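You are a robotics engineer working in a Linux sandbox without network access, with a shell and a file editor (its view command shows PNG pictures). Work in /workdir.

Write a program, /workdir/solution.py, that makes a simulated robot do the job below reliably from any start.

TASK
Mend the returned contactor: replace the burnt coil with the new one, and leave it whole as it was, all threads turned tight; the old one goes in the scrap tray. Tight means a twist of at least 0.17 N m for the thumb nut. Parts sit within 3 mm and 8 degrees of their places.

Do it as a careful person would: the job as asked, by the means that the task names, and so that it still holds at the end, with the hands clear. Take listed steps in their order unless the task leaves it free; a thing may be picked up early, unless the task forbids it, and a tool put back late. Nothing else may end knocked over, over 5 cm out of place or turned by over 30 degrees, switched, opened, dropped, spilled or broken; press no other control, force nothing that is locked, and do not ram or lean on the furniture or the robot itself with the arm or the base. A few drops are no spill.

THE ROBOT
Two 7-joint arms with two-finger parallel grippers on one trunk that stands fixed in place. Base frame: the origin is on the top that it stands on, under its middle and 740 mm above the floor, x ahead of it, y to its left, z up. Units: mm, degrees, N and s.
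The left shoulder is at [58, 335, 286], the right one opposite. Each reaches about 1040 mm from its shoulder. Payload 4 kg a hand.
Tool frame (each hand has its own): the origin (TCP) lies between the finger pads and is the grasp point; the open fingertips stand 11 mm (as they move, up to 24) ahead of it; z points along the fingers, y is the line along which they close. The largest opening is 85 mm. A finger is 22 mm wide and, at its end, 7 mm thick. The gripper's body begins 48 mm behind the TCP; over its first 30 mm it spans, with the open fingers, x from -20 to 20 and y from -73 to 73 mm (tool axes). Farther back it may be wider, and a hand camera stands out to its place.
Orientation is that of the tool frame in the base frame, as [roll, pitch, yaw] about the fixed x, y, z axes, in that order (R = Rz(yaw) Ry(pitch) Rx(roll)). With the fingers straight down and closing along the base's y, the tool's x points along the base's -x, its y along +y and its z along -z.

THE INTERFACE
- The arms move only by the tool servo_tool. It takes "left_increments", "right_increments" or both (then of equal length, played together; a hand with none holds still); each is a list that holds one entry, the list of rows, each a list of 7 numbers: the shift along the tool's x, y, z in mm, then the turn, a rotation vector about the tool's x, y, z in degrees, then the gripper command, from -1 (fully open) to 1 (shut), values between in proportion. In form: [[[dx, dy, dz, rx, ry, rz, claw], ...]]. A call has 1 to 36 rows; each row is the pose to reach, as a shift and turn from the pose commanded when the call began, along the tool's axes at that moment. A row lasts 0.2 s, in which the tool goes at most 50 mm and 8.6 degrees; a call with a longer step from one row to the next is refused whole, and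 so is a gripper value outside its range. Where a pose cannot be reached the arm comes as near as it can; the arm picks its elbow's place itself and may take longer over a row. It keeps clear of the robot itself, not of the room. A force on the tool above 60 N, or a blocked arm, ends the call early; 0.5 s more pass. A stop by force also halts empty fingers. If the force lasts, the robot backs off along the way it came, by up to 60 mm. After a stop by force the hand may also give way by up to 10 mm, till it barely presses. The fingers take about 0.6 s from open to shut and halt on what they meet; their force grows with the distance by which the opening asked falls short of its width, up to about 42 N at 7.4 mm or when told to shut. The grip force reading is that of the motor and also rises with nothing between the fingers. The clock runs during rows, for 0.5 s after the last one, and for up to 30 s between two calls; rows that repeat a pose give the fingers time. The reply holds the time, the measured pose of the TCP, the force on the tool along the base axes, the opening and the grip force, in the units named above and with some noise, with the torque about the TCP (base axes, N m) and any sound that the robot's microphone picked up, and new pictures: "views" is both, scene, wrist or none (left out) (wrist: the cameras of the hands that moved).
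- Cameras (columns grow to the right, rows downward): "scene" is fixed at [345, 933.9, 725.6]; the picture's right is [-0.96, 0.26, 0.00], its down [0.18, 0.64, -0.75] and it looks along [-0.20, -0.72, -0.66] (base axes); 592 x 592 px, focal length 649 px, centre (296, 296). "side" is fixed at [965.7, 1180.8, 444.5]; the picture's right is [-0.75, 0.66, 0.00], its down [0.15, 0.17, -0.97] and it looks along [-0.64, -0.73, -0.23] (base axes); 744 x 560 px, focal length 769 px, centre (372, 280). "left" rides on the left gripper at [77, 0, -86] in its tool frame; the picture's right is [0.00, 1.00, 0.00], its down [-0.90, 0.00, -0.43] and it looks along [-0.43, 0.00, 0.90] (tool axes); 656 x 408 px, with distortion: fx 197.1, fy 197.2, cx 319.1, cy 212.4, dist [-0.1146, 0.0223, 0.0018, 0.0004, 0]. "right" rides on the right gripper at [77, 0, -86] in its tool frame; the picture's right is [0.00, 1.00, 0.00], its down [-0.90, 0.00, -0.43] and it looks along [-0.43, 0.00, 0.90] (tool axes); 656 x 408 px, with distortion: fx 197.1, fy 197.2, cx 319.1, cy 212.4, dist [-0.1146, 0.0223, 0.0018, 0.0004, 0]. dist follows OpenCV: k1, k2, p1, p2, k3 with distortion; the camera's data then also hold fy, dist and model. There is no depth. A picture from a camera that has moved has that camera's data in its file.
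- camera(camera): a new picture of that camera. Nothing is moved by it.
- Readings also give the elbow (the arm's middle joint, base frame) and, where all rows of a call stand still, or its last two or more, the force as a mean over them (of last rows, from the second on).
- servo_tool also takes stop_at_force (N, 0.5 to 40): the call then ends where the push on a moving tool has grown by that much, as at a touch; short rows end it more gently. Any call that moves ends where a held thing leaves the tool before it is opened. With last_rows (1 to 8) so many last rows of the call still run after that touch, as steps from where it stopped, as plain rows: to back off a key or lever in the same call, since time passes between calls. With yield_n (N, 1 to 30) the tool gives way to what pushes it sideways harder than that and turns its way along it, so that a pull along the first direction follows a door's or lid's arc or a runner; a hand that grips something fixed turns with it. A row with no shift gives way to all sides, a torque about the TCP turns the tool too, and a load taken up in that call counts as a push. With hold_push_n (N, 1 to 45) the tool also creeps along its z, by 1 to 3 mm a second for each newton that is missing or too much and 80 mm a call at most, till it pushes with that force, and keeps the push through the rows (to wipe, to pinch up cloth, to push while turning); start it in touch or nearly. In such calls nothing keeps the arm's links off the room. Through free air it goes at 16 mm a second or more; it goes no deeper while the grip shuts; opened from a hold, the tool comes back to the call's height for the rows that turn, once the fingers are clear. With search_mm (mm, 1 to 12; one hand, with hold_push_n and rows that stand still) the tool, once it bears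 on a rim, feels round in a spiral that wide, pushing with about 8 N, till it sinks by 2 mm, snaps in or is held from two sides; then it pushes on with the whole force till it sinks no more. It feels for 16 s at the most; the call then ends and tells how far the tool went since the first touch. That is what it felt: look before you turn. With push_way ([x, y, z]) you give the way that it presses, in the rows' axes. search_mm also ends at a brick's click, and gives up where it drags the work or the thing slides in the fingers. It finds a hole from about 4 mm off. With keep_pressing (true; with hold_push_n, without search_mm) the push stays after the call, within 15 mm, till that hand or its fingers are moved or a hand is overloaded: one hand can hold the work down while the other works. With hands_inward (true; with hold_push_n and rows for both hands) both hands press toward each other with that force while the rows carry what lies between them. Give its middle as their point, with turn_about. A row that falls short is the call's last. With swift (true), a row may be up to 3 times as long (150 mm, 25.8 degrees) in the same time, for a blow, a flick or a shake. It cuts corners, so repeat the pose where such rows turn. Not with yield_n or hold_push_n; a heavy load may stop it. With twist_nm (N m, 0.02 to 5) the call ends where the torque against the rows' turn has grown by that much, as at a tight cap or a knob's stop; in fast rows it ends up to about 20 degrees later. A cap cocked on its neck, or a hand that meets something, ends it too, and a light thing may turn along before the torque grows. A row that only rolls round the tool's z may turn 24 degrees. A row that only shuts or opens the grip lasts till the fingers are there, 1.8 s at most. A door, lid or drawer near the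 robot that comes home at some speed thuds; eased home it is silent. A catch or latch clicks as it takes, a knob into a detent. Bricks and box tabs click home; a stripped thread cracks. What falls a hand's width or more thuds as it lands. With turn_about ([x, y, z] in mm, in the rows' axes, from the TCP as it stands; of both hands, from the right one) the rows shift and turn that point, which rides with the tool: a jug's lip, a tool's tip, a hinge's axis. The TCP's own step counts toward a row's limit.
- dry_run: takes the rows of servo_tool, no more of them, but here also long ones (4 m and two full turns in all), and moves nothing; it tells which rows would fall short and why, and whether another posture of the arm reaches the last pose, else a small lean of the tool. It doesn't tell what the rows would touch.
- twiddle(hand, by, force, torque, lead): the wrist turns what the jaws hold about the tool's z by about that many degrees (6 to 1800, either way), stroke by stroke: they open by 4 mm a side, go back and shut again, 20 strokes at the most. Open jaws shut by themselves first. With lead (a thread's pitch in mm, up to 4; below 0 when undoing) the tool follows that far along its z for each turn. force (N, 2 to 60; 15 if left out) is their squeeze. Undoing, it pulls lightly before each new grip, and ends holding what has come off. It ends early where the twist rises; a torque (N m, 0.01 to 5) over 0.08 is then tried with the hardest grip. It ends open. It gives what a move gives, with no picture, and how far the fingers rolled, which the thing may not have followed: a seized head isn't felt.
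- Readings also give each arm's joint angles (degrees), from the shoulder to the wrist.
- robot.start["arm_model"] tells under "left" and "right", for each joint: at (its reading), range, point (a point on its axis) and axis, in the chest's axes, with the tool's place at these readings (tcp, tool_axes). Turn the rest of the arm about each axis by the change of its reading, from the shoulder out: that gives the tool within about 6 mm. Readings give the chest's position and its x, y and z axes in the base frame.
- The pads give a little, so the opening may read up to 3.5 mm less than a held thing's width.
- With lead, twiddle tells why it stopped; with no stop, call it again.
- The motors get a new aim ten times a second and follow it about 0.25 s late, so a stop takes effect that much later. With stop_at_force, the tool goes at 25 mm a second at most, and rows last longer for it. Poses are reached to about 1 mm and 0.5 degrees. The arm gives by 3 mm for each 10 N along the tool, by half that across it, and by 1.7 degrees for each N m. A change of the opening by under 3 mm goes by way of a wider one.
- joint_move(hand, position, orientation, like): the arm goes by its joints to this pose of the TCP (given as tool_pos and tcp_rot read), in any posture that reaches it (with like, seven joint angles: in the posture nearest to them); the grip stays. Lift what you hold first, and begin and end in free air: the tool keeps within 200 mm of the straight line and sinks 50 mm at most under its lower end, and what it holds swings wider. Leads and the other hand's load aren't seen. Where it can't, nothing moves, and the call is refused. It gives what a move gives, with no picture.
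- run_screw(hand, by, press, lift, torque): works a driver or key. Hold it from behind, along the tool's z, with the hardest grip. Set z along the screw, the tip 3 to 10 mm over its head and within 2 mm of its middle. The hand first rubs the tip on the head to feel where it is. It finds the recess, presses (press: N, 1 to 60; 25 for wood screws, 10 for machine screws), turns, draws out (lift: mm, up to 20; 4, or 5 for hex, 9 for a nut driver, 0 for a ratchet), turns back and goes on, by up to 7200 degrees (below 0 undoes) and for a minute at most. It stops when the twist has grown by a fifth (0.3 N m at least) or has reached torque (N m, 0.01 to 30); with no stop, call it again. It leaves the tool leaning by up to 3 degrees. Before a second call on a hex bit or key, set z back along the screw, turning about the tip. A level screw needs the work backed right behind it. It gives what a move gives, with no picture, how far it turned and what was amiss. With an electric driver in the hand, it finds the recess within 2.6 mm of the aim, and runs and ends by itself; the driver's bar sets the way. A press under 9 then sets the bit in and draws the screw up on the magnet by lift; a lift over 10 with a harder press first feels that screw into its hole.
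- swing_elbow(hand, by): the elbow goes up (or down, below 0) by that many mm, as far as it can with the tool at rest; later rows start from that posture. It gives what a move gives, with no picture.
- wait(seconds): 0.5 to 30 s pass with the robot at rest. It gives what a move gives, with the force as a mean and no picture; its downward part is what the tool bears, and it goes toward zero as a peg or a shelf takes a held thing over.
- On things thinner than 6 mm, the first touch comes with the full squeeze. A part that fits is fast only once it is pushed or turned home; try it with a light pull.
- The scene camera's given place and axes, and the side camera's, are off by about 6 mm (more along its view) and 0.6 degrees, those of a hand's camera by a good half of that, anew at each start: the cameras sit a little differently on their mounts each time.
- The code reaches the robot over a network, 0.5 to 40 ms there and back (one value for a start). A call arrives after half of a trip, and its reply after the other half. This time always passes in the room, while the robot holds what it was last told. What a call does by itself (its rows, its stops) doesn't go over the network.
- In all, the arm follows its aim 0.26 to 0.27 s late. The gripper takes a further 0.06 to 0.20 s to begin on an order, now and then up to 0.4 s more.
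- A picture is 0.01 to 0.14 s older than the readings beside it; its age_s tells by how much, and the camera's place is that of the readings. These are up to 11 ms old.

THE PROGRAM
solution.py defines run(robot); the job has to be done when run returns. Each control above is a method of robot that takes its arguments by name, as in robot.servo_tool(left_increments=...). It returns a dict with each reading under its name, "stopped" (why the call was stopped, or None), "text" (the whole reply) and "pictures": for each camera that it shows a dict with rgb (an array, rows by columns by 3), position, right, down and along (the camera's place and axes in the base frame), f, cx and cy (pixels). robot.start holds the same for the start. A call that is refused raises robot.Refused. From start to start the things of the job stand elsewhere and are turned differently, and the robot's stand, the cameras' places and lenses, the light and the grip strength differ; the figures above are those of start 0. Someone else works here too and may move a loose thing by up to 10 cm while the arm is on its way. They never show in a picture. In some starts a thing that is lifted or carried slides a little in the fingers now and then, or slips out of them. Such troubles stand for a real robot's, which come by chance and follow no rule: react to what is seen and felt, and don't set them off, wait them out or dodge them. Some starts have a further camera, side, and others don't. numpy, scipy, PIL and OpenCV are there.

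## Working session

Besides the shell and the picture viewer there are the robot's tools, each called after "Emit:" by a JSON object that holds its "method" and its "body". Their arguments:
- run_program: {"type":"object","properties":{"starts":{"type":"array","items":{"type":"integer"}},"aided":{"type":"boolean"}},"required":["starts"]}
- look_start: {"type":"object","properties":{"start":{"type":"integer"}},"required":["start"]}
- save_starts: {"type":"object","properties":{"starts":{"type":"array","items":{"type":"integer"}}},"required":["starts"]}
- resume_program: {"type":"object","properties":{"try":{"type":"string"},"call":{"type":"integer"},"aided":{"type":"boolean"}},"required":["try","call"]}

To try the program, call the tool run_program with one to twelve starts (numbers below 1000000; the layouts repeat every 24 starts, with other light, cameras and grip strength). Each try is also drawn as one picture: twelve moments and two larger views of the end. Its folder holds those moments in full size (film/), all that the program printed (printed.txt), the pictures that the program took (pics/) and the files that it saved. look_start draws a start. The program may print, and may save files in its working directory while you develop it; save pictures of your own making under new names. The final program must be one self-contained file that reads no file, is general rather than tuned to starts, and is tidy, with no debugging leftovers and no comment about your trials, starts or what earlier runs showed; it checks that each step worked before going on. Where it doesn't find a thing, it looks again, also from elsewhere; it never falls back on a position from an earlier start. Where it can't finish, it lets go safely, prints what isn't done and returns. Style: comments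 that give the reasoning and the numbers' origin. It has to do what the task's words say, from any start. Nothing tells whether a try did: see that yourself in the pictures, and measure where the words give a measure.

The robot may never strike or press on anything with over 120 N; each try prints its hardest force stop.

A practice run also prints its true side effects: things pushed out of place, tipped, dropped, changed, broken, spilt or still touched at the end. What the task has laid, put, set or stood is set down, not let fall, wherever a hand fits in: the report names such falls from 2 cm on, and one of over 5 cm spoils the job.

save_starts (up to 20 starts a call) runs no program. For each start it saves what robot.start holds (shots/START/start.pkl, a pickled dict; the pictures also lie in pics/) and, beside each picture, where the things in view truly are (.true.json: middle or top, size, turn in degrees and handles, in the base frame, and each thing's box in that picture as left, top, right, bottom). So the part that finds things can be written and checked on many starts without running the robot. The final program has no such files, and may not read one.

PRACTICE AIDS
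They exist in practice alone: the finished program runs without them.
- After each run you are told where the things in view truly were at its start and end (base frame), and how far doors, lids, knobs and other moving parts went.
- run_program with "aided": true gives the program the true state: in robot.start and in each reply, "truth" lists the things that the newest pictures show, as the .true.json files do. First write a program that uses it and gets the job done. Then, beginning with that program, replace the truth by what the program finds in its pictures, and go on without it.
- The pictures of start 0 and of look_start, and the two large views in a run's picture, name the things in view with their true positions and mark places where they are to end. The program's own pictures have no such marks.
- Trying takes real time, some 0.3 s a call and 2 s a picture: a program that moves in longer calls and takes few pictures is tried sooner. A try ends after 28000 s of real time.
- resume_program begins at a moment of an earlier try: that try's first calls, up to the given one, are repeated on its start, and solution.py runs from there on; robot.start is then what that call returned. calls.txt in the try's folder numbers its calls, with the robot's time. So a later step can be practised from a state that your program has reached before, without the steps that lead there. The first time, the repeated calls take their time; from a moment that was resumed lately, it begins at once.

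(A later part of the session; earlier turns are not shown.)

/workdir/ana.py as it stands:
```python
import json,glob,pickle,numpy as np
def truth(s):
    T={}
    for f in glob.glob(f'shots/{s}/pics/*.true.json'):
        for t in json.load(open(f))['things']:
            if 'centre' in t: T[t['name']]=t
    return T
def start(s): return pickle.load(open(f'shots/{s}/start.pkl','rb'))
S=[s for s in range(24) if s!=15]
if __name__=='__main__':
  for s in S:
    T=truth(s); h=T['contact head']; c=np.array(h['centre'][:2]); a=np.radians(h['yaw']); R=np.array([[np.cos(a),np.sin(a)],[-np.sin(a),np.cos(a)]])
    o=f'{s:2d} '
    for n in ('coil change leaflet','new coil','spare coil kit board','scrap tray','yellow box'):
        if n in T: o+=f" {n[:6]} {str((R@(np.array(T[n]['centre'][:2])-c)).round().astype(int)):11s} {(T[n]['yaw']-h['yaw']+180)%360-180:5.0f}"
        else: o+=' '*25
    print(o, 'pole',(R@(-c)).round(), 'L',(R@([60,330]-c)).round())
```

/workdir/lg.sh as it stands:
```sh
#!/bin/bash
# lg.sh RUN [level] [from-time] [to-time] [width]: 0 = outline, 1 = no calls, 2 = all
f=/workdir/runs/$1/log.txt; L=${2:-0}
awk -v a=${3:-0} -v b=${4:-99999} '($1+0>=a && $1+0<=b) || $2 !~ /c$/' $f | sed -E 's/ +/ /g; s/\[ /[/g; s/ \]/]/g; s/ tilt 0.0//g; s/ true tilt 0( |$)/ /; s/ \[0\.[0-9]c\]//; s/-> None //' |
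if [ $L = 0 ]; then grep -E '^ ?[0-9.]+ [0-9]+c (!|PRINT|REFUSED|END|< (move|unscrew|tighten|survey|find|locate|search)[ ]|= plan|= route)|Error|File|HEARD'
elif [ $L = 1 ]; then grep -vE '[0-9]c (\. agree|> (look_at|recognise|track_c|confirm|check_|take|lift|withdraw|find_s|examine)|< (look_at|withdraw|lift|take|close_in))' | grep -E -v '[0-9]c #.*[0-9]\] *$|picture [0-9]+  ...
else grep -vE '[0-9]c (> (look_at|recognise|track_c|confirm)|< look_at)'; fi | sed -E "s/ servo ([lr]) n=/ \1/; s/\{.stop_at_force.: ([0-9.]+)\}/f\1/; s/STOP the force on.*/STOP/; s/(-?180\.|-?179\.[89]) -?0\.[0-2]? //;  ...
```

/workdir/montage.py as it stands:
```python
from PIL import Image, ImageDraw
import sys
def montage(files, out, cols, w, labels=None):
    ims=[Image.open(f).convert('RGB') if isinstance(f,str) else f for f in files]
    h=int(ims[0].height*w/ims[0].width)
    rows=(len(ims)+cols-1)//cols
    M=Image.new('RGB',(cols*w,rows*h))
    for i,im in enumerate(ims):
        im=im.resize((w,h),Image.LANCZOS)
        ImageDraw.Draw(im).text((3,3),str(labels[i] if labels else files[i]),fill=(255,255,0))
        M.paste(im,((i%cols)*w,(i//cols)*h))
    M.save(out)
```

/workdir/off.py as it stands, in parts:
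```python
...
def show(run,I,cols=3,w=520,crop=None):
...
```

```bash
cd /workdir && ./lg.sh 042_start733 0 0 9999 220 | head -120; wc -l mk_2*.txt
```

```text
 67.8 19c < survey housing: c=[140. 175.1 62.] yaw -90.0 | err [0. 0.1 -0.] dyaw 0.0 [18.3c]
 84.9 21c < find new coil: c=[154.5 464.4 22.8] yaw -53.7 tilt 0.8 | err [0.5 -0.6 -1.2] dyaw 0.3 [1.5c]
 191.9 21c < unscrew thumb nut: c=[140.6 140.4 138.5] yaw -90.3 tilt 0.2 | err [-0.4 0.4 -0.5] dyaw 105.7
 191.9 21c = plan(thumb nut, aside, Grasp(right at [0. 0.3 27.1] y=[0.9 -0.5 0.] z=[0. -0. -1.] w=24.7 o=39)) -> Step(Grasp(right at [0. 0.3 27.1] y=[0.9 -0.5 0.] z=[0. -0. -1.] w=24.7 o=39) -> [222.2 -4.2 0.1] yaw -119.
 206.0 22c < move thumb nut: c=[222.2 -3.3 8.6] yaw -119.8 | err [0.2 0.7 -0.4] dyaw 106.2
 322.0 23c < unscrew thumb nut: c=[140. 209.6 136.9] yaw -90.2 tilt 0.3 | err [-0. 1.6 -1.1] dyaw 121.8
 322.0 23c = plan(thumb nut, aside, Grasp(right at [0.6 0. 29.] y=[0.3 -1. -0.] z=[-0. 0. -1.] w=24.7 o=39)) -> Step(Grasp(right at [0.6 0. 29.] y=[0.3 -1. -0.] z=[-0. 0. -1.] w=24.7 o=39) -> [261.9 75.9 0.1] yaw -90.8 l
 326.5 23c PRINT FORCED DROP thumb nut from [227.4 124.9 115.5]
 330.4 23c #106 r14 [105.6 -57.2 41.3 0.1 0.1 0.4] -> [227.8 124.9 116.3] [-72.7] F [-0.5 -1.2 -0.1] T 0.02 w 12.7 0.1 q [16 95 51 -132] el36 HEARD thud
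 330.4 23c ! set_down Mishap the thumb nut slipped out of the fingers
 330.4 23c ! move Mishap the thumb nut slipped out of the fingers
 330.4 23c PRINT Trying again: the thumb nut slipped out of the fingers.
 351.0 24c < locate thumb nut: c=[215.4 117.7 12.2] yaw -62.7 tilt 90.0 | err [0.4 0.7 0.2] dyaw 179.3 true tilt 90
 351.0 24c < move thumb nut: c=[215.4 117.7 12.2] yaw -62.7 tilt 90.0 | err [0.4 0.7 0.2] dyaw 179.3 true tilt 90
 351.0 24c = plan(head, aside, None) -> Step(Grasp(right at [0. 0. 36.] y=[0. 1. 0.] z=[0. 0. -1.] w=56.2 o=78) -> [282.8 -144. 0.] yaw -120.8 last=True) head: c=[140.5 175.4 79.1] yaw -90.4 | err [-0.5 0.4 0.1] dyaw -0.
 368.4 25c PRINT FORCED DROP head from [140.8 175.1 148.8]
 371.2 25c ! lift Mishap the head slipped out of the fingers
 371.2 25c ! move Mishap the head slipped out of the fingers
 371.2 25c PRINT Trying again: the head slipped out of the fingers.
 384.9 27c < locate head: c=[140.3 173.8 79.2] yaw -90.1 tilt 0.4 | err [0.3 -0.2 0.2] dyaw -0.1 [2.2c]
 384.9 27c = plan(head, aside, None) -> Step(Grasp(right at [0. 0. 36.] y=[0. 1. 0.] z=[0. 0. -1.] w=56.2 o=78) -> [282.8 -144. 0.] yaw -119.6 last=True) head: c=[140.3 173.8 79.2] yaw -90.1 tilt 0.4 | err [0.3 -0.2 0.2]
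 417.8 28c < move head: c=[283.5 -142.7 23.1] yaw -119.6 | err [-0.5 0.3 0.1] dyaw 0.4 [3.7c]
 417.8 29c = plan(armature, aside, None) -> Step(Grasp(right at [0. 0. 40.] y=[0. 1. 0.] z=[0. 0. -1.] w=45.6 o=68) -> [282. 56. 0.] yaw -118.5 last=True) armature: c=[141.2 176. 70.1] yaw -89.9 | err [1.2 2. 0.1] dyaw 0
 445.2 30c < move armature: c=[281.4 55.3 21.1] yaw -119.1 | err [-0.6 -0.7 0.1] dyaw -0.1 [1.2c]
 458.5 30c < find scrap tray: c=[73.4 -166.5 15.] yaw 75.4 | err [0.4 -0.5 -0.] dyaw -179.6
 458.5 30c = plan(burnt coil, tray, None) -> Step(Grasp(right at [0. -1.5 33.] y=[0. 1. 0.] z=[0. 0. -1.] w=45.0 o=67) -> [71.6 -172.7 11.3] yaw -119.7 tilt 24.0 last=True) burnt coil: c=[138.9 174.4 40.5] yaw -89.7 | er
 496.0 31c ! confirm Mishap the burnt coil is not where it was
 518.3 33c < locate burnt coil: c=[75. -163.7 19.5] yaw -118.9 | err [1. 0.3 -0.5] dyaw -0.9 [1.1c]
 518.3 33c < move burnt coil: c=[75. -163.7 19.5] yaw -118.9 | err [1. 0.3 -0.5] dyaw -0.9 [3.0c]
 518.3 34c = plan(new coil, seat, None) -> Step(Grasp(right at [5.7 -1.5 30.7] y=[-0. -1. -0.] z=[-0.5 0. -0.9] w=45.0 o=67) -> [241.9 376.6 0.1] yaw -59.9 last=False) new coil: c=[154.5 464.4 22.8] yaw -53.7 tilt 0.8 | 
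 553.2 35c = plan(new coil, seat, None) -> Step(Grasp(right at [0. -1.5 33.] y=[0. 1. 0.] z=[-0.1 0. -1.] w=45.0 o=67) -> [140.6 174.6 25.] yaw -89.8 last=True) new coil: c=[240.7 375. 15.5] yaw -59.3 | err [-0.3 0. -0.5
 599.6 37c < move new coil: c=[138.8 174.8 40.5] yaw -89.7 | err [0.8 0.8 -0.5] dyaw 0.3 [4.0c]
 599.6 37c = plan(armature, seat, None) -> Step(Grasp(right at [0. 0. 40.] y=[0. 1. 0.] z=[0. 0. -1.] w=45.6 o=68) -> [140.3 174.8 49.] yaw -89.7 last=True) armature: c=[281.4 55.3 21.1] yaw -119.1 | err [-0.6 -0.7 0.1] 
 634.7 38c < move armature: c=[140.5 174.5 70.1] yaw -90.0 | err [0.5 -0.5 0.1] dyaw -1.0 [1.8c]
 634.7 39c = plan(head, seat, None) -> Step(Grasp(right at [0. 0. 36.] y=[0. 1. 0.] z=[0. 0. -1.] w=56.2 o=78) -> [140.5 174.5 56.] yaw -90.0 last=True) head: c=[283.5 -142.7 23.1] yaw -119.6 | err [-0.5 0.3 0.1] dyaw 0.
 647.1 39c ! confirm Mishap the head is not where it was
 647.1 39c ! close_in Mishap the head is not where it was
 647.1 39c ! move Mishap the head is not where it was
 647.1 39c PRINT Trying again: the head is not where it was.
 666.5 43c < locate head: c=[283.9 -142.8 23.1] yaw -119.5 | err [-0.1 0.2 0.1] dyaw 0.5 [4.1c]
 666.5 43c = plan(head, seat, None) -> Step(Grasp(right at [0. 0. 36.] y=[0. 1. 0.] z=[0. 0. -1.] w=56.2 o=78) -> [140.5 174.5 56.] yaw -90.0 last=True) head: c=[283.9 -142.8 23.1] yaw -119.5 | err [-0.1 0.2 0.1] dyaw 0.
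 682.6 44c ! confirm Mishap the head is not where it was
 682.6 44c ! close_in Mishap the head is not where it was
 682.6 44c ! move Mishap the head is not where it was
 682.6 44c PRINT Trying again: the head is not where it was.
 703.1 48c < locate head: c=[283.9 -142.8 23.1] yaw -119.5 | err [-0.1 0.2 0.1] dyaw 0.5 [4.3c]
 703.1 48c = plan(head, seat, None) -> Step(Grasp(right at [0. 0. 36.] y=[0. 1. 0.] z=[0. 0. -1.] w=56.2 o=78) -> [140.5 174.5 56.] yaw -90.0 last=True) head: c=[283.9 -142.8 23.1] yaw -119.5 | err [-0.1 0.2 0.1] dyaw 0.
 748.5 51c < move head: c=[140. 174.1 79.1] yaw -89.9 | err [0. 0.1 0.1] dyaw 0.1 [7.9c]
 748.5 52c = plan(thumb nut, seat, None) -> Step(Grasp(right at [0. 0. 27.5] y=[1. -0. 0.] z=[0. 0. -1.] w=24.7 o=47) -> [140.1 140.1 102.] yaw -89.9 last=True) thumb nut: c=[222.2 -3.3 8.6] yaw -119.8 | err [0.2 0.7 -0.
 780.2 95c < move thumb nut: c=[140. 140.2 116.7] yaw -89.7 | err [-0. -0.8 0.7] dyaw 110.3 [43.4c]
 893.4 96c < tighten thumb nut: c=[140.4 140.1 110.5] yaw -89.9 | err [0.4 -0.9 0.5] dyaw 145.1 [44.3c]
 893.4 98c = plan(thumb nut, seat, None) -> Step(Grasp(right at [-13. 16.9 9.9] y=[0.8 0.6 -0.] z=[0.6 -0.8 0.3] w=24.5 o=46) -> [230.7 -3.2 12.2] yaw -83.3 tilt 90.0 last=False) thumb nut: c=[215.4 117.7 12.2] yaw -62.7
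 928.2 100c = plan(thumb nut, seat, None) -> Step(Grasp(right at [-10.6 13.8 16.2] y=[0.8 0.6 -0.] z=[0.6 -0.8 -0.3] w=24.5 o=46) -> [224.3 -7. 4.7] yaw -178.4 tilt 24.0 last=False) thumb nut: c=[220.9 -4.3 12.2] yaw -81
 956.4 101c = plan(thumb nut, seat, None) -> Step(Grasp(right at [0. 0. 27.5] y=[0.5 0.9 0.] z=[0. 0. -1.] w=24.7 o=47) -> [140.4 208.1 102.] yaw -149.9 last=True) thumb nut: c=[223.4 -6.1 8.5] yaw 179.0 | err [-0.6 0.9 
 979.1 101c ! insert Mishap the thumb nut slipped out of the fingers
 979.1 101c ! move Mishap the thumb nut slipped out of the fingers
 979.1 101c ! tighten Mishap the thumb nut slipped out of the fingers
 979.1 101c PRINT Trying again: the thumb nut slipped out of the fingers.
 995.8 103c < locate thumb nut: c=[210.5 40.4 10.5] yaw 174.0 tilt 65.8 | err [0.5 2.4 1.5] dyaw 133.0 [1.5c]
 995.8 104c = plan(thumb nut, seat, None) -> Step(Grasp(left at [-0.9 -6.3 28.3] y=[1. -0.1 -0.] z=[0.1 0.4 -0.9] w=24.5 o=47) -> [222.2 -4.2 0.1] yaw 119.1 last=False) thumb nut: c=[210.5 40.4 10.5] yaw 174.0 tilt 65.8 
1031.2 105c ! close_in Mishap the thumb nut has shifted
1031.2 105c ! move Mishap the thumb nut has shifted
1031.2 105c ! tighten Mishap the thumb nut has shifted
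1031.2 105c PRINT Trying again: the thumb nut has shifted.
1037.2 106c = plan(thumb nut, seat, None) -> Step(Grasp(left at [-1.2 -8.3 27.4] y=[1. -0.1 -0.] z=[0.1 0.5 -0.9] w=24.5 o=47) -> [222.2 -4.2 0.1] yaw 119.1 last=False) thumb nut: c=[211.2 40.4 10.5] yaw 170.1 tilt 65.8 
1066.2 107c ! set_down Mishap the place for the thumb nut is not clear
1066.2 107c ! move Mishap the place for the thumb nut is not clear
1066.2 107c ! tighten Mishap the place for the thumb nut is not clear
1066.2 107c PRINT Trying again: the place for the thumb nut is not clear.
1068.4 107c = plan(thumb nut, aside, Grasp(left at [-0.4 -7.6 54.2] y=[1. -0.1 -0.] z=[0. 0.5 -0.9] w=24.5 o=47)) -> Step(Grasp(left at [-0.4 -7.6 54.2] y=[1. -0.1 -0.] z=[0. 0.5 -0.9] w=24.5 o=47) -> [262. 36.1 0.1] yaw
1082.5 107c ! set_down Mishap the place for the thumb nut is not clear
1082.5 107c ! move Mishap the place for the thumb nut is not clear
1082.5 107c ! tighten Mishap the place for the thumb nut is not clear
1082.5 107c PRINT Trying again: the place for the thumb nut is not clear.
1084.7 108c = plan(thumb nut, aside, Grasp(left at [-0.4 -7.7 53.8] y=[1. -0.1 -0.] z=[0. 0.5 -0.9] w=24.5 o=47)) -> Step(Grasp(left at [-0.4 -7.7 53.8] y=[1. -0.1 -0.] z=[0. 0.5 -0.9] w=24.5 o=47) -> [282.2 -23.8 0.1] y
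1095.6 108c ! set_down Mishap the place for the thumb nut is not clear
1095.6 108c ! move Mishap the place for the thumb nut is not clear
1095.6 108c ! tighten Mishap the place for the thumb nut is not clear
1095.6 108c PRINT Trying again: the place for the thumb nut is not clear.
1097.9 108c = plan(thumb nut, aside, Grasp(left at [-0.3 -7.7 56.1] y=[1. -0.1 -0.] z=[0. 0.5 -0.9] w=24.5 o=47)) -> Step(Grasp(left at [-0.3 -7.7 56.1] y=[1. -0.1 -0.] z=[0. 0.5 -0.9] w=24.5 o=47) -> [261.7 96.1 0.1] ya
1109.8 108c ! set_down Mishap the place for the thumb nut is not clear
1109.8 108c ! move Mishap the place for the thumb nut is not clear
1109.8 108c ! tighten Mishap the place for the thumb nut is not clear
1109.8 108c PRINT Trying again: the place for the thumb nut is not clear.
1112.1 108c = plan(thumb nut, aside, Grasp(left at [-0.3 -7.7 56.7] y=[1. -0.1 -0.] z=[0. 0.5 -0.9] w=24.5 o=47)) -> Step(Grasp(left at [-0.3 -7.7 56.7] y=[1. -0.1 -0.] z=[0. 0.5 -0.9] w=24.5 o=47) -> [261.5 156.1 0.1] y
1123.3 109c ! set_down Mishap the place for the thumb nut is not clear
1123.3 109c ! move Mishap the place for the thumb nut is not clear
1123.3 109c ! tighten Mishap the place for the thumb nut is not clear
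1123.3 109c PRINT Trying again: the place for the thumb nut is not clear.
1125.5 109c = plan(thumb nut, aside, Grasp(left at [-0.3 -7.6 55.3] y=[1. -0.1 -0.] z=[0. 0.5 -0.9] w=24.5 o=47)) -> Step(Grasp(left at [-0.3 -7.6 55.3] y=[1. -0.1 -0.] z=[0. 0.5 -0.9] w=24.5 o=47) -> [242.5 -64. 0.1] ya
1138.4 109c ! set_down Mishap the place for the thumb nut is not clear
1138.4 109c ! move Mishap the place for the thumb nut is not clear
1138.4 109c ! tighten Mishap the place for the thumb nut is not clear
1138.4 109c PRINT Trying again: the place for the thumb nut is not clear.
1140.6 109c = plan(thumb nut, aside, Grasp(left at [-0.4 -7.7 54.6] y=[1. -0.1 -0.] z=[0. 0.5 -0.9] w=24.5 o=47)) -> Step(Grasp(left at [-0.4 -7.7 54.6] y=[1. -0.1 -0.] z=[0. 0.5 -0.9] w=24.5 o=47) -> [182. 35.8 0.1] yaw
1152.0 109c ! set_down Mishap the place for the thumb nut is not clear
1152.0 109c ! move Mishap the place for the thumb nut is not clear
1152.0 109c ! tighten Mishap the place for the thumb nut is not clear
1152.0 109c PRINT Trying again: the place for the thumb nut is not clear.
1154.2 109c = plan(thumb nut, aside, Grasp(left at [-0.3 -7.7 54.1] y=[1. -0.1 -0.] z=[0. 0.5 -0.9] w=24.5 o=47)) -> Step(Grasp(left at [-0.3 -7.7 54.1] y=[1. -0.1 -0.] z=[0. 0.5 -0.9] w=24.5 o=47) -> [302.6 -83.7 0.1] y
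1167.0 110c ! set_down Mishap the place for the thumb nut is not clear
1167.0 110c ! move Mishap the place for the thumb nut is not clear
1167.0 110c ! tighten Mishap the place for the thumb nut is not clear
1167.0 110c PRINT Trying again: the place for the thumb nut is not clear.
1169.4 110c = plan(thumb nut, aside, Grasp(left at [-0.4 -7.7 53.8] y=[1. -0.1 -0.] z=[0. 0.5 -0.9] w=24.5 o=47)) -> Step(Grasp(left at [-0.4 -7.7 53.8] y=[1. -0.1 -0.] z=[0. 0.5 -0.9] w=24.5 o=47) -> [262.7 -123.9 0.1] 
1180.4 110c ! set_down Mishap the place for the thumb nut is not clear
1180.4 110c ! move Mishap the place for the thumb nut is not clear
1180.4 110c ! tighten Mishap the place for the thumb nut is not clear
1180.4 110c PRINT Trying again: the place for the thumb nut is not clear.
1182.7 110c = plan(thumb nut, aside, Grasp(left at [-0.4 -7.7 56.1] y=[1. -0.1 -0.] z=[0. 0.5 -0.9] w=24.5 o=47)) -> Step(Grasp(left at [-0.4 -7.7 56.1] y=[1. -0.1 -0.] z=[0. 0.5 -0.9] w=24.5 o=47) -> [320.1 456.1 0.1] y
1201.9 111c ! set_down Mishap the place for the thumb nut is not clear
1201.9 111c ! move Mishap the place for the thumb nut is not clear
1201.9 111c ! tighten Mishap the place for the thumb nut is not clear
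1201.9 111c PRINT Trying again: the place for the thumb nut is not clear.
1208.7 112c = plan(thumb nut, aside, Grasp(left at [-0.5 -7.9 55.8] y=[1. -0.1 -0.] z=[0. 0.5 -0.9] w=24.5 o=47)) -> Step(Grasp(left at [-0.5 -7.9 55.8] y=[1. -0.1 -0.] z=[0. 0.5 -0.9] w=24.5 o=47) -> [261.2 216.1 0.1] y
1221.7 112c ! set_down Mishap the place for the thumb nut is not clear
1221.7 112c ! move Mishap the place for the thumb nut is not clear
1221.7 112c ! tighten Mishap the place for the thumb nut is not clear
1221.7 112c PRINT Trying again: the place for the thumb nut is not clear.
1224.0 112c = plan(thumb nut, aside, Grasp(left at [-0.5 -8. 54.8] y=[1. -0.1 -0.] z=[0. 0.5 -0.9] w=24.5 o=47)) -> Step(Grasp(left at [-0.5 -8. 54.8] y=[1. -0.1 -0.] z=[0. 0.5 -0.9] w=24.5 o=47) -> [260.3 416. 0.1] yaw 
   24 mk_21.txt
   23 mk_22.txt
   23 mk_23.txt
   23 mk_24.txt
   93 total
```

```bash
cd /workdir && ./lg.sh 042_start733 2 990 1085 250 | head -90
```

```text
 990.3 101c #448 r12 [21.2 -66.7 0. 0. -0. -60.] -> [168.9 14.6 85.6] [59.9] F [0. 0.3 0.] T -0.03 w 85.0 0.0 q [-9 120 33 -21] el30 
 990.3 101c #449 picture 116 right
 995.8 102c #450 r22 [-68.4 15. 0. -0. 0. -60.] -> [147.5 -52.5 85.7] [119.9] F [-0.2 0.6 0.5] T 0.01 w 85.0 0.0 q [-20 132 28 30] el52 
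 995.8 102c #451 picture 117 right
 995.8 102c . agree thumb nut e=0.21 c=0.19 q=0.30 at [197.5 51.6 20.2] yaw 39.6 tilt 85.8
 995.8 102c . agree thumb nut e=0.27 c=0.64 q=0.59 at [205.5 53.5 5.3] yaw 17.0 tilt 84.3
 995.8 102c . agree thumb nut e=0.21 c=0.60 q=0.51 at [214.6 43.3 14.7] yaw -74.8 tilt 81.9
 995.8 102c . agree thumb nut e=0.17 c=0.07 q=0.20 at [203.6 51. 18.4] yaw -23.2 tilt 79.1
 995.8 102c . agree thumb nut e=0.24 c=0.83 q=0.65 at [198.6 43.2 10.4] yaw 76.4 tilt 93.9
 995.8 102c . agree thumb nut e=0.22 c=0.51 q=0.47 at [210.1 34. 13.8] yaw -156.0 tilt 99.2
 995.8 102c . agree thumb nut e=0.16 c=-0.99 q=-0.34 at [195.8 80. 61.1] yaw 179.1 tilt 11.2
 995.8 102c . agree thumb nut e=0.25 c=0.84 q=0.67 at [203.8 48.8 16.7] yaw -163.5 tilt 105.9
 995.8 102c . agree thumb nut e=0.21 c=0.49 q=0.46 at [212.5 53.9 17.6] yaw 146.6 tilt 114.3
 995.8 103c . agree thumb nut e=0.25 c=-0.99 q=-0.25 at [183.3 107.5 18.3] yaw -97.6 tilt 93.4
 995.8 103c . agree thumb nut e=0.31 c=0.92 q=0.77 at [202.2 47.4 7.7] yaw -109.6 tilt 76.5
 995.8 103c . agree thumb nut e=0.36 c=0.95 q=0.84 at [211.8 48.1 7.] yaw -143.5 tilt 65.8
 995.8 103c . agree thumb nut e=0.13 c=-0.01 q=0.13 at [200.4 51. 21.1] yaw -118.3 tilt 106.4
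 995.8 103c . agree thumb nut e=0.21 c=-0.99 q=-0.29 at [157.5 68.7 23.6] yaw 24.4 tilt 64.5
 995.8 103c . agree thumb nut e=0.36 c=0.93 q=0.83 at [207. 46.3 20.2] yaw 163.2 tilt 130.1
 995.8 103c < recognise -> [[211.8 48.1 7.] yaw -143.5 tilt 65.8, 0.84] [1.2c]
 995.8 103c < examine -> True thumb nut: c=[210.5 40.4 10.5] yaw 174.0 tilt 65.8 | err [0.5 2.4 1.5] dyaw 133.0 [1.5c]
 995.8 103c < locate thumb nut: c=[210.5 40.4 10.5] yaw 174.0 tilt 65.8 | err [0.5 2.4 1.5] dyaw 133.0 [1.5c]
 995.8 103c > move(thumb nut, seat)
 995.8 104c = plan(thumb nut, seat, None) -> Step(Grasp(left at [-0.9 -6.3 28.3] y=[1. -0.1 -0.] z=[0.1 0.4 -0.9] w=24.5 o=47) -> [222.2 -4.2 0.1] yaw 119.1 last=False) thumb nut: c=[210.5 40.4 10.5] yaw 174.0 tilt 65.8 | err [0.5 2.4 1.5] dyaw 133.0
 995.8 104c > close_in(thumb nut, Grasp(left at [-0.9 -6.3 28.3] y=[1. -0.1 -0.] z=[0.1 0.4 -0.9] w=24.5 o=47))
1000.6 104c #452 l2 [0. 0. 0.] -> [-130.7 658.6 379.1] [120.3] F [0.1 1. -0.2] T -0.02 w 46.3 0.0 q [6 84 87 1] el3 
1009.5 104c #453 r35 [-612.8 38. -295. -0. 0. 148.] -> [488.8 -562.2 380.] [-27.9] F [0.1 -0.2 -0.5] T -0.01 w 85.0 0.0 q [24 62 95 8] el39 
1011.4 104c #454 r2 [2.3 11.4 0. -0. -0. 2.] -> [484.8 -574.2 380.4] [-30.1] F [-1. -0.7 0.2] T -0.01 w 85.0 0.1 q [24 62 95 8] el34 
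1013.5 104c #455 joint r n=0 {'position': [484.8, -574.2, 380.4], 'orientation': [-180.0, 0.1, -30.1], 'like': [-30.0, 24.8, 0.0, 61.2, 0.0, 93.9, 0.0]} -> [484.5 -574.5 380.7] [-30.1] F [0.3 0.5 -0.7] T 0.02 w 85.0 0.1 q [1 61 94 0] el4 
1020.3 104c #456 l29 [-499.3 277.4 97.5 15.2 -9.6 146.6] -> [359.5 368.1 279.2] [176.4 12.9 -27.6] F [-0.5 -0.6 -0.4] T 0.04 w 46.3 0.0 q [-49 100 83 17] el79 
1026.4 104c #457 l27 [83.6 401.5 225.4 38.4 -29.7 62.9] -> [200.6 -16.5 66.7] [179.8 45.1 -99.5] F [0.3 -0.6 0.7] T 0.0 w 46.3 0.1 q [-46 78 101 -12] el164 
1026.4 104c #458 picture 118 left
1026.4 104c . agree thumb nut e=0.46 c=0.70 q=0.81 at [211.5 44.9 7.] yaw 173.8 tilt 65.8
1026.4 104c < confirm -> 3.14 thumb nut: c=[210.2 37.3 10.5] yaw 173.8 tilt 65.8 | err [0.2 -0.7 1.5] dyaw 132.8
1027.8 104c #459 l1 [2.2 -0. -2.2 0.2 0. 0.2] -> [201.1 -20.2 67.2] [179.9 45.1 -99.5] F [0.1 0. -0.1] T 0.01 w 46.3 0.1 q [-46 76 101 -12] el161 
1031.2 104c #460 l13 [0. 0.1 60.1 0.1 0. 0.] f5 -> [207.1 22.5 23.7] [179.9 45.2 -99.5] F [0.2 -0.3 -0.2] T 0.02 w 46.3 0.1 q [-44 86 93 -15] el173 
1031.2 104c #461 picture 119 left
1031.2 105c . agree thumb nut e=0.34 c=0.34 q=0.51 at [213. 47.9 7.] yaw 170.1 tilt 65.8
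1031.2 105c < confirm -> 3.24 thumb nut: c=[211.2 40.4 10.5] yaw 170.1 tilt 65.8 | err [1.2 2.4 1.5] dyaw 129.1
1031.2 105c ! close_in Mishap the thumb nut has shifted
1031.2 105c ! move Mishap the thumb nut has shifted
1031.2 105c ! tighten Mishap the thumb nut has shifted
1031.2 105c PRINT Trying again: the thumb nut has shifted.
1031.2 105c > withdraw()
1034.0 105c #462 wait r n=0 {'seconds': 1.5} -> [484.6 -574.4 380.5] [-30.1] F [-0.2 0.6 -0.8] T 0.01 w 85.0 0.1 q [2 61 94 0] el6 
1035.6 105c #463 l4 [-0. 0. -30.] -> [203.2 0.8 46.] [179.8 45. -100.] F [1.4 0.2 0.9] T 0.01 w 46.3 0.1 q [-45 82 97 -13] el173 
1037.2 105c #464 l4 [0. -0. -30.] -> [200. -20.2 66.8] [179.8 45. -100.] F [-0.7 0.3 -0.1] T 0.03 w 46.3 0.0 q [-45 77 101 -11] el162 
1037.2 105c < withdraw -> None
1037.2 105c > tighten(thumb nut)
1037.2 105c > move(thumb nut, seat)
1037.2 106c = plan(thumb nut, seat, None) -> Step(Grasp(left at [-1.2 -8.3 27.4] y=[1. -0.1 -0.] z=[0.1 0.5 -0.9] w=24.5 o=47) -> [222.2 -4.2 0.1] yaw 119.1 last=False) thumb nut: c=[211.2 40.4 10.5] yaw 170.1 tilt 65.8 | err [1.2 2.4 1.5] dyaw 129.1
1037.2 106c > close_in(thumb nut, Grasp(left at [-1.2 -8.3 27.4] y=[1. -0.1 -0.] z=[0.1 0.5 -0.9] w=24.5 o=47))
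1040.7 106c #465 swing l n=0 {'by': 300} -> [200.5 -20. 66.7] [179.8 45. -100.] F [0.2 -0.5 -0.1] T -0.01 w 46.3 0.0 q [-11 78 90 8] el45 SHORT 
1042.8 106c #466 l6 [-12.1 2.9 3. 2.4 7. 2.5] -> [198.6 -9.1 72.9] [179.9 38.2 -103.3] F [-1.4 -0.7 -0.2] T -0.02 w 46.3 0.0 q [-12 87 80 9] el48 
1042.8 106c #467 picture 120 left
1042.8 106c . agree thumb nut e=0.40 c=0.82 q=0.81 at [212.4 46.5 7.] yaw 170.0 tilt 65.8
1042.8 106c < confirm -> 1.58 thumb nut: c=[210.6 38.9 10.5] yaw 170.0 tilt 65.8 | err [0.6 0.9 1.5] dyaw 129.0
1044.1 106c #468 l1 [1.2 0.4 -1. 0.1 0. 0.1] -> [197.9 -10.6 73.] [179.9 38.2 -103.3] F [-0.3 0.1 0.9] T -0.01 w 46.3 0.0 q [-12 87 80 9] el46 
1047.5 106c #469 l13 [-0.1 -0.3 60. 0.1 0.1 0.] f5 -> [207.2 25.7 25.8] [-179.6 37.8 -102.9] F [-0.3 0.5 -0.3] T -0.04 w 46.3 0.2 q [-11 95 70 6] el46 
1047.5 106c #470 picture 121 left
1047.5 106c . agree thumb nut e=0.35 c=0.55 q=0.62 at [211.9 45.4 7.] yaw 172.0 tilt 65.8
1047.5 106c < confirm -> 1.18 thumb nut: c=[210.3 37.8 10.5] yaw 172.0 tilt 65.8 | err [0.3 -0.2 1.5] dyaw 131.0
1049.2 106c #471 l2 [0.9 -0.6 -0.8 -1.3 -0.1 -1.5] f5 -> [206.7 23.5 25.3] [180. 37.7 -101.4] F [-0.1 -0.1 0.6] T -0.03 w 46.3 0.0 q [-11 94 70 6] el41 
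1049.2 106c < close_in thumb nut: c=[210.3 37.8 10.5] yaw 172.0 tilt 65.8 | err [0.3 -0.2 1.5] dyaw 131.0
1049.2 106c > take(thumb nut, Grasp(left at [-1.2 -8.3 27.4] y=[1. -0.1 -0.] z=[0.1 0.5 -0.9] w=24.5 o=47))
1050.8 106c #472 l2 [0. 0. 0.] -> [206.6 23.6 25.6] [180. 37.7 -101.4] F [0.2 1.1 0.5] T -0.03 w 24.7 41.3 q [-11 94 70 6] el48 
1050.8 106c < take thumb nut: c=[210.3 37.8 10.5] yaw 172.0 tilt 65.8 | err [0.3 -0.2 1.5] dyaw 131.0
1050.8 106c > lift(left)
1052.8 106c #473 l6 [-33.8 -0. -43.4] -> [206.6 23.9 81.4] [-179.9 38. -101.3] F [-0.2 0.3 -0.3] T 0.01 w 24.7 40.5 q [-12 94 77 8] el46 
1052.8 106c #474 picture 122 left
1052.8 106c > check_hold(left, view122)
1052.8 106c . agree thumb nut e=0.28 c=0.47 q=0.52 at [211.1 45.9 63.3] yaw 172.1 tilt 65.8
1052.8 106c . agree thumb nut e=0.28 c=0.47 q=0.52 at [211.1 45.9 63.3] yaw 172.1 tilt 65.8
1052.8 106c . agree thumb nut e=0.35 c=0.47 q=0.59 at [211.4 45.7 63.6] yaw 171.9 tilt 68.1
1052.8 106c . agree thumb nut e=0.23 c=0.51 q=0.48 at [211.5 50. 66.] yaw 169.7 tilt 82.4
1052.8 106c . agree thumb nut e=0.24 c=0.38 q=0.43 at [213. 41.2 60.8] yaw 172.6 tilt 56.2
1052.8 106c . agree thumb nut e=0.25 c=0.26 q=0.38 at [210. 50.2 73.1] yaw 168.0 tilt 94.6
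1052.8 106c . agree thumb nut e=0.23 c=0.21 q=0.34 at [210. 34.3 56.2] yaw 175.4 tilt 36.2
1052.8 106c . agree thumb nut e=0.23 c=0.44 q=0.45 at [215.3 46.3 57.8] yaw 172.2 tilt 65.4
1052.8 106c . agree thumb nut e=0.26 c=0.54 q=0.52 at [213.4 50.3 65.2] yaw 170.1 tilt 80.2
1052.8 106c . agree thumb nut e=0.16 c=-0.12 q=0.10 at [207.4 41.4 50.6] yaw 173.8 tilt 52.4
1052.8 106c . agree thumb nut e=0.26 c=0.49 q=0.50 at [213.2 52. 68.4] yaw 167.6 tilt 97.0
1052.8 106c . agree thumb nut e=0.14 c=-0.24 q=0.02 at [208.3 34.1 50.2] yaw 174.7 tilt 42.4
1052.8 106c . agree thumb nut e=0.19 c=0.01 q=0.20 at [214.6 46. 52.2] yaw 172.3 tilt 64.4
1052.8 106c . agree thumb nut e=0.27 c=0.13 q=0.33 at [208.6 49.9 57.8] yaw 169.3 tilt 84.9
1052.8 106c . agree thumb nut e=0.10 c=-0.57 q=-0.18 at [208.4 40.2 43.9] yaw 174.0 tilt 50.2
1052.8 106c . agree thumb nut e=0.25 c=0.52 q=0.50 at [208.8 54.2 65.2] yaw 167.0 tilt 100.7
1052.8 106c . agree thumb nut e=0.11 c=-0.65 q=-0.21 at [207.7 34.1 42.5] yaw 175.4 tilt 35.6
1052.8 106c . agree thumb nut e=0.08 c=-0.79 q=-0.32 at [210.1 45.8 41.5] yaw 172.0 tilt 66.0
1052.8 106c . agree thumb nut e=0.15 c=-0.40 q=-0.05 at [208.7 51.1 49.1] yaw 170.2 tilt 79.2
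```

```bash
cd /workdir && ./lg.sh 042_start733 0 1222 1500 250 | head -40; cat off.py; cat lg.sh
```

```text
1224.0 112c = plan(thumb nut, aside, Grasp(left at [-0.5 -8. 54.8] y=[1. -0.1 -0.] z=[0. 0.5 -0.9] w=24.5 o=47)) -> Step(Grasp(left at [-0.5 -8. 54.8] y=[1. -0.1 -0.] z=[0. 0.5 -0.9] w=24.5 o=47) -> [260.3 416. 0.1] yaw 179.1 tilt 1.1 last=True) thum
1235.1 112c ! set_down Mishap the thumb nut slipped out of the fingers
1235.1 112c ! move Mishap the thumb nut slipped out of the fingers
1235.1 112c ! tighten Mishap the thumb nut slipped out of the fingers
1235.1 112c PRINT Trying again: the thumb nut slipped out of the fingers.
1267.7 113c < locate thumb nut: c=[269.9 405.9 10.4] yaw 174.1 tilt 54.7 | err [-1.1 -0.1 -0.6] dyaw 80.1 true tilt 52 [1.0c]
1267.7 114c = plan(thumb nut, seat, None) -> Step(Grasp(left at [1.9 2.4 29.2] y=[-0.8 0.6 -0.] z=[-0.1 -0.1 -1.] w=24.6 o=47) -> [322.8 -143.8 0.1] yaw 59.1 last=False) thumb nut: c=[269.9 405.9 10.4] yaw 174.1 tilt 54.7 | err [-1.1 -0.1 -0.6] dyaw 
1298.2 116c = route([322. -141.6 83.3] yaw -70.0 tilt 170.3, 900) -> 4 legs [1.6c]
1317.7 117c = plan(thumb nut, seat, None) -> Step(Grasp(right at [0. 0. 27.5] y=[-0.9 0.5 0.] z=[0. 0. -1.] w=24.7 o=47) -> [140.4 208.1 102.] yaw 120.1 last=True) thumb nut: c=[323.8 -144.5 8.6] yaw 59.4 | err [-0.2 0.5 -0.4] dyaw 107.4
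1372.2 119c < move thumb nut: c=[140.5 209.3 116.7] yaw 119.5 | err [-0.5 0.3 0.7] dyaw 107.5 [6.1c]
1495.0 121c < tighten thumb nut: c=[140.3 209. 110.5] yaw 119.6 | err [0.3 -0. 0.5] dyaw 143.6 [8.4c]
1495.0 121c PRINT The contactor is mended.
import sys,glob,pickle,time
for f in ('a_head','b_models','c_vision','d_arm','e_cell','f_job'): exec(compile(open(f'/workdir/src/{f}.py').read(),f'/workdir/src/{f}.py','exec'))
from montage import *
import ana
np.set_printoptions(precision=1,suppress=True,linewidth=170)
class Fake:
    class Refused(Exception): pass
    def __init__(s,start): s.start=start
if __name__=='__main__':
    st=ana.start(6); print(st.keys()); print(st['arm_model']['left'])
    c=Cell(Fake(st))
    for p in c.parts: print(p.name,len(p.attitudes),[np.round(R[2],2).tolist() for R in p.attitudes], len(resting_attitudes(p.shape)))
    for a in c.arms:
        print(a.shoulder,a.polar(a.aim),a.posture(a.aim[None]),a.reading('joint angles'),a.reading('elbow'),a.joint_points()[3])
def kload(run,i):
    s=pickle.load(open(glob.glob(f'/workdir/runs/{run}/keep')[0]+f'/{i:03d}.pkl','rb')); s['pic']['rgb']=cv2.imdecode(s['pic']['rgb'],1); return s
def kcount(run): return len(glob.glob(f'/workdir/runs/{run}/keep/*.pkl'))
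def kcell(run,i,cell=None):
    """A cell in the state in which picture i was taken, and that view."""
    s=kload(run,i)
    if cell is None:
        ks=[kload(run,k) for k in range(4)]; cell=Cell(Fake({**ks[0]['reply'],'pictures':{k['cam']:k['pic'] for k in ks[::-1] if 'poses' not in k}}))
    cell.reply.update(s['reply'])
    if 'poses' in s:
        for t,(n,p) in zip((cell.jig,cell.housing,cell.tray,cell.board,cell.leaflet,*cell.parts),s['poses']): t.pose=p
        cell.bench=cell.jig.pose
        for p,f in zip(cell.parts,s['fitted']): p.fitted=f
        if cell.leaflet.pose is not None: cell.easel.pose=cell.leaflet.pose@frame(R=LEAFLET_LEAN.T)
        for a in cell.arms:
            a.camera.mount,a.camera.stiffness=s['mounts'][a.name]; a.held=None; a.aim=a.pose; a.opening=float(a.reading('grip_width'))
            if a.name in s['held']: a.held,a.hold=cell.parts[s['held'][a.name][0]],s['held'][a.name][1]
    if s['cam'] in('left','right'):
        a=cell.arms[s['cam']=='right']
        cell.robot.camera=lambda camera: {'pictures':{camera:s['pic']}}
        v=a.look(); v.tool=a.pose
    else: v=cell.room_view(s['pic'])
    v.rgb=s['pic']['rgb']; v.truth=s['truth']; v.tag=s['tag']; v.idx=i
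    return cell,v
def kviews(run,I):
    cell=None; V=[]
    for i in I:
        cell,v=kcell(run,i,cell); V.append(v)
    return cell,V
def overlay(v,things,others=(),size=500,centre=None,half=None):
    c=things[0].centre if centre is None else centre
    uv=v.project(c)[0]; h=half or things[0].shape.radius/v.pixel(c)*1.15; k=size/(2*h)
    M=np.array([[k,0,size/2-k*uv[0]],[0,k,size/2-k*uv[1]]])
    im=cv2.warpAffine(v.rgb,M,(size,size),flags=cv2.INTER_CUBIC); im=(255*(im/255.)**.75).astype('u1')
    for th in things:
        p,a,f,px,cl=match_edges(v,th,[t for t in (*things,*others) if t is not th],2)
        for q,r,c_ in zip(v.project(p)[0],f/px,cl):
            q=M[:,:2]@q+M[:,2]; cv2.circle(im,(int(q[0]*16),int(q[1]*16)),24,(0,255,0) if abs(r)<.8 and c_>.4 else (255,0,255),-1,cv2.LINE_AA,4)
    return Image.fromarray(im)
def show(run,I,cols=3,w=520,crop=None):
    ims=[]
    for i in I:
        im=Image.fromarray(kload(run,i)['pic']['rgb'])
        if crop: im=im.crop(crop)
        elif im.size!=(656,408):
            c=Image.new('RGB',(656,408)); im.thumbnail((656,408)); c.paste(im); im=c
        ims.append(im)
    montage(ims,'/workdir/pics/m.png',cols,w,[f"{i} {kload(run,i)['tag']}" for i in I])
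def diff(a,b):
    D=inv(b)@a; return np.r_[D[:3,3],rotvec(D[:3,:3])]
#!/bin/bash
# lg.sh RUN [level] [from-time] [to-time] [width]: 0 = outline, 1 = no calls, 2 = all
f=/workdir/runs/$1/log.txt; L=${2:-0}
awk -v a=${3:-0} -v b=${4:-99999} '($1+0>=a && $1+0<=b) || $2 !~ /c$/' $f | sed -E 's/ +/ /g; s/\[ /[/g; s/ \]/]/g; s/ tilt 0.0//g; s/ true tilt 0( |$)/ /; s/ \[0\.[0-9]c\]//; s/-> None //' |
if [ $L = 0 ]; then grep -E '^ ?[0-9.]+ [0-9]+c (!|PRINT|REFUSED|END|< (move|unscrew|tighten|survey|find|locate|search)[ ]|= plan|= route)|Error|File|HEARD'
elif [ $L = 1 ]; then grep -vE '[0-9]c (\. agree|> (look_at|recognise|track_c|confirm|check_|take|lift|withdraw|find_s|examine)|< (look_at|withdraw|lift|take|close_in))' | grep -E -v '[0-9]c #.*[0-9]\] *$|picture [0-9]+ '
else grep -vE '[0-9]c (> (look_at|recognise|track_c|confirm)|< look_at)'; fi | sed -E "s/ servo ([lr]) n=/ \1/; s/\{.stop_at_force.: ([0-9.]+)\}/f\1/; s/STOP the force on.*/STOP/; s/(-?180\.|-?179\.[89]) -?0\.[0-2]? //; s/ -?0\. -?0\. -?0\.\]/]/" | cut -c1-${5:-190}
```

```bash
cd /workdir && ./lg.sh 042_start733 2 1052 1100 250 | grep -v '\. agree' | head -70; ./lg.sh 042_start733 2 1052 1062 250 | grep '\. agree' | awk '{print $0}' | sed -E 's/.*agree thumb nut //' | sort -t= -k4 -r | head -12
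```

```text
1052.8 106c #473 l6 [-33.8 -0. -43.4] -> [206.6 23.9 81.4] [-179.9 38. -101.3] F [-0.2 0.3 -0.3] T 0.01 w 24.7 40.5 q [-12 94 77 8] el46 
1052.8 106c #474 picture 122 left
1052.8 106c > check_hold(left, view122)
1052.8 107c < check_hold -> True thumb nut: c=[209.9 37.9 66.8] yaw 171.9 tilt 68.1 | err [0.9 -0.1 2.8] dyaw 130.9 hold [-6.6 -0.4 27.7] [-2.3 -0.3 -1.1]
1052.8 107c < lift -> None
1052.8 107c > set_down(thumb nut, Step(Grasp(left at [-1.2 -8.3 27.4] y=[1. -0.1 -0.] z=[0.1 0.5 -0.9] w=24.5 o=47) -> [222.2 -4.2 0.1] yaw 119.1 last=False), False)
1057.8 107c #475 l16 [14.6 -26.8 -13.2 4.6 62.4 59.8] -> [229.4 -0.4 82.1] [-179.1 -30.1 -158.4] F [0. 0.1 -1.1] T -0.01 w 24.7 41.1 q [-53 111 43 96] el201 
1057.8 107c #476 picture 123 left
1057.8 107c > check_hold(left, view123)
1057.8 107c < check_hold -> True thumb nut: c=[222.4 -3.5 36.4] yaw 119.3 tilt 0.4 | err [2.4 0.5 -25.6] dyaw 161.3 true tilt 68 hold [-20.6 0.6 50.7] [-2.5 -0.9 -1.1]
1059.7 107c #477 l1 [0.5 -0.1 0.3 0.5 0. 0.3] -> [229.3 -0.3 81.9] [-178.4 -30. -158.8] F [0.5 0.3 -0.6] T -0.03 w 24.7 41.1 q [-54 112 42 97] el200 
1061.6 107c #478 l5 [-11.4 0.4 19.9 -0.1 0. -0.] f4 -> [227.8 -0.7 58.5] [-178.4 -30. -158.8] F [-0.5 0.4 -0.2] T 0.02 w 24.7 41.3 q [-51 113 39 96] el201 
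1064.6 107c #479 l11 [-5.7 0. 9.2 -0.1 0. -0.] f3 -> [230.1 -0.9 49.2] [-178.7 -30.3 -158.6] F [-0.4 -0.2 0.6] T 0.01 w 24.7 40.8 q [-50 112 38 97] el204 
1066.2 107c #480 l4 [17.6 -0.7 -30.3] -> [228.8 -0.3 83.9] [-178.7 -30.3 -158.6] F [0.5 0.8 -0.1] T -0.02 w 24.7 40.7 q [-54 112 43 96] el200 
1066.2 107c ! set_down Mishap the place for the thumb nut is not clear
1066.2 107c ! move Mishap the place for the thumb nut is not clear
1066.2 107c ! tighten Mishap the place for the thumb nut is not clear
1066.2 107c PRINT Trying again: the place for the thumb nut is not clear.
1066.2 107c > withdraw()
1068.4 107c #481 wait r n=0 {'seconds': 1.5} -> [484.6 -574.4 380.5] [-30.1] F [-0.1 -0.6 0.6] T 0.02 w 85.0 0.2 q [2 61 94 0] el6 
1068.4 107c < withdraw -> None
1068.4 107c > tighten(thumb nut)
1068.4 107c > move(thumb nut, seat)
1068.4 107c = plan(thumb nut, aside, Grasp(left at [-0.4 -7.6 54.2] y=[1. -0.1 -0.] z=[0. 0.5 -0.9] w=24.5 o=47)) -> Step(Grasp(left at [-0.4 -7.6 54.2] y=[1. -0.1 -0.] z=[0. 0.5 -0.9] w=24.5 o=47) -> [262. 36.1 0.1] yaw 119.1 tilt 1.2 last=True) thu
1068.4 107c > set_down(thumb nut, Step(Grasp(left at [-0.4 -7.6 54.2] y=[1. -0.1 -0.] z=[0. 0.5 -0.9] w=24.5 o=47) -> [262. 36.1 0.1] yaw 119.1 tilt 1.2 last=True), False)
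1071.4 107c #482 swing l n=0 {'by': 300} -> [228.7 -0.3 83.7] [-178.6 -30.3 -158.7] F [0.5 0.7 -0.3] T -0.04 w 24.7 40.6 q [-6 113 48 142] el23 SHORT 
1073.2 107c #483 l5 [-31.8 20.1 -48.8 -1.1 -0.2 -0.5] -> [269.9 37.4 109.6] [179.7 -30. -158.2] F [0.7 0.5 -0.2] T -0.03 w 24.7 40.7 q [-4 109 57 143] el20 
1073.2 107c #484 picture 124 left
1073.2 107c > check_hold(left, view124)
1073.2 107c < check_hold -> True thumb nut: c=[262.6 35.1 64.3] yaw 118.9 tilt 1.5 | err [2.6 1.1 -24.7] dyaw 160.9 true tilt 68 hold [-20.4 0.6 50.4] [-2.5 -0.9 -1.1]
1074.6 107c #485 l1 [-0. 0. -0.] -> [269.5 37.3 109.4] [179.7 -30. -158.2] F [0.2 0.8 -1.2] T 0.01 w 24.7 40.7 q [-4 109 57 143] el20 
1077.6 107c #486 l11 [-25.3 0.3 43.6 0.1 0. -0.] f4 -> [270.3 39.5 60.1] [179.7 -30.1 -158.2] F [0.1 0. 0.] T -0.04 w 24.7 40.7 q [-4 111 50 147] el21 
1080.8 107c #487 l12 [-5.4 -0.2 10. 0.1 0. -0.] f3 -> [269.8 37. 46.4] [179.7 -30. -158.2] F [-0.4 -0.9 -0.6] T 0.0 w 24.7 40.2 q [-5 111 48 148] el23 
1082.5 107c #488 l4 [17.5 0. -30.3] -> [269.4 37.8 82.1] [179.8 -29.9 -158.2] F [0. -0.1 -0.4] T 0.01 w 24.7 41.0 q [-3 110 53 145] el15 
1082.5 107c ! set_down Mishap the place for the thumb nut is not clear
1082.5 107c ! move Mishap the place for the thumb nut is not clear
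1082.5 107c ! tighten Mishap the place for the thumb nut is not clear
1082.5 107c PRINT Trying again: the place for the thumb nut is not clear.
1082.5 107c > withdraw()
1084.7 107c #489 wait r n=0 {'seconds': 1.5} -> [484.6 -574.4 380.5] [-30.1] F [0.1 0.4 0.2] T 0.03 w 85.0 0.0 q [2 61 94 0] el6 
1084.7 107c < withdraw -> None
1084.7 107c > tighten(thumb nut)
1084.7 107c > move(thumb nut, seat)
1084.7 108c = plan(thumb nut, aside, Grasp(left at [-0.4 -7.7 53.8] y=[1. -0.1 -0.] z=[0. 0.5 -0.9] w=24.5 o=47)) -> Step(Grasp(left at [-0.4 -7.7 53.8] y=[1. -0.1 -0.] z=[0. 0.5 -0.9] w=24.5 o=47) -> [282.2 -23.8 0.1] yaw 119.1 tilt 1.2 last=True) t
1084.7 108c > set_down(thumb nut, Step(Grasp(left at [-0.4 -7.7 53.8] y=[1. -0.1 -0.] z=[0. 0.5 -0.9] w=24.5 o=47) -> [282.2 -23.8 0.1] yaw 119.1 tilt 1.2 last=True), False)
1086.7 108c #490 l5 [16.3 -62.4 -21.9 0.4 0.1 -0.1] -> [289.9 -21.8 109.5] [-179.8 -30.3 -158.] F [-0.2 0.2 0.7] T 0.01 w 24.7 40.3 q [-4 99 60 137] el20 
1086.7 108c #491 picture 125 left
1086.7 108c > check_hold(left, view125)
1086.7 108c < check_hold -> True thumb nut: c=[282.6 -24.6 61.9] yaw 119.3 tilt 1.0 | err [2.6 1.4 -28.1] dyaw 161.3 true tilt 68 hold [-21.5 0.5 52.4] [-2.5 -0.9 -1.1]
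1088.1 108c #492 l1 [-0. 0.1 -0.] -> [290. -21.6 109.5] [-179.8 -30.3 -157.9] F [0. -0.9 -0.3] T 0.02 w 24.7 40.6 q [-4 99 60 137] el21 
1090.8 108c #493 l10 [-24. 0.2 41.5 -0.1 -0.1 0.] f4 -> [290. -20.5 61.8] [-179.5 -30. -158.2] F [1.1 -0.2 -0.3] T -0.01 w 24.7 40.9 q [-4 101 54 141] el18 
1094.0 108c #494 l12 [-5.4 -0.2 9.8 -0.1 0. -0.] f3 -> [289. -21.3 50.3] [-179.5 -29.9 -158.1] F [0. 0.9 -0.3] T -0.02 w 24.7 40.9 q [-5 101 52 141] el24 
1095.6 108c #495 l4 [17.5 -0.1 -30.3] -> [289.7 -20.3 85.2] [-179.7 -30.2 -158.] F [1. -0.5 -0.5] T -0.01 w 24.7 41.0 q [-3 100 57 140] el16 
1095.6 108c ! set_down Mishap the place for the thumb nut is not clear
1095.6 108c ! move Mishap the place for the thumb nut is not clear
1095.6 108c ! tighten Mishap the place for the thumb nut is not clear
1095.6 108c PRINT Trying again: the place for the thumb nut is not clear.
1095.6 108c > withdraw()
1097.9 108c #496 wait r n=0 {'seconds': 1.5} -> [484.6 -574.4 380.5] [-30.1] F [0.1 0.4 0.2] T -0.04 w 85.0 0.0 q [2 61 94 0] el6 
1097.9 108c < withdraw -> None
1097.9 108c > tighten(thumb nut)
1097.9 108c > move(thumb nut, seat)
1097.9 108c = plan(thumb nut, aside, Grasp(left at [-0.3 -7.7 56.1] y=[1. -0.1 -0.] z=[0. 0.5 -0.9] w=24.5 o=47)) -> Step(Grasp(left at [-0.3 -7.7 56.1] y=[1. -0.1 -0.] z=[0. 0.5 -0.9] w=24.5 o=47) -> [261.7 96.1 0.1] yaw 119.1 tilt 1.2 last=True) th
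1097.9 108c > set_down(thumb nut, Step(Grasp(left at [-0.3 -7.7 56.1] y=[1. -0.1 -0.] z=[0. 0.5 -0.9] w=24.5 o=47) -> [261.7 96.1 0.1] yaw 119.1 tilt 1.2 last=True), False)
e=0.45 c=0.83 q=0.87 at [222.4 -3.4 27.9] yaw 119.3 tilt 0.4
e=0.42 c=0.84 q=0.84 at [226.1 -2.3 26.6] yaw 119.2 tilt 13.7
e=0.43 c=0.82 q=0.84 at [225.3 -2.2 30.] yaw 119.2 tilt 12.2
e=0.44 c=0.80 q=0.84 at [222.4 -3.7 32.3] yaw 119.3 tilt 0.7
e=0.40 c=0.80 q=0.80 at [221.5 -4.2 29.1] yaw 118.9 tilt 6.5
e=0.42 c=0.74 q=0.78 at [222.2 -3.6 37.7] yaw 119.3 tilt 1.2
e=0.38 c=0.75 q=0.75 at [221.2 -3.9 33.9] yaw 118.9 tilt 6.2
e=0.40 c=0.63 q=0.72 at [222.1 -3.9 46.6] yaw 119.3 tilt 1.6
e=0.34 c=0.73 q=0.71 at [226.4 -2. 36.2] yaw 119.1 tilt 17.3
e=0.39 c=0.62 q=0.70 at [222.1 -4.2 47.8] yaw 119.3 tilt 0.2
e=0.37 c=0.67 q=0.70 at [221.4 -4.1 41.1] yaw 118.8 tilt 4.8
e=0.35 c=0.56 q=0.64 at [235.2 -0.6 24.9] yaw 118.2 tilt 35.8
```

```bash
cd /workdir && python3 -c "
from off import *
show('042_start733',[120,121,122,123,124,125],cols=3,w=520,crop=(220,130,420,300))
"
```

```text
(no output)
```

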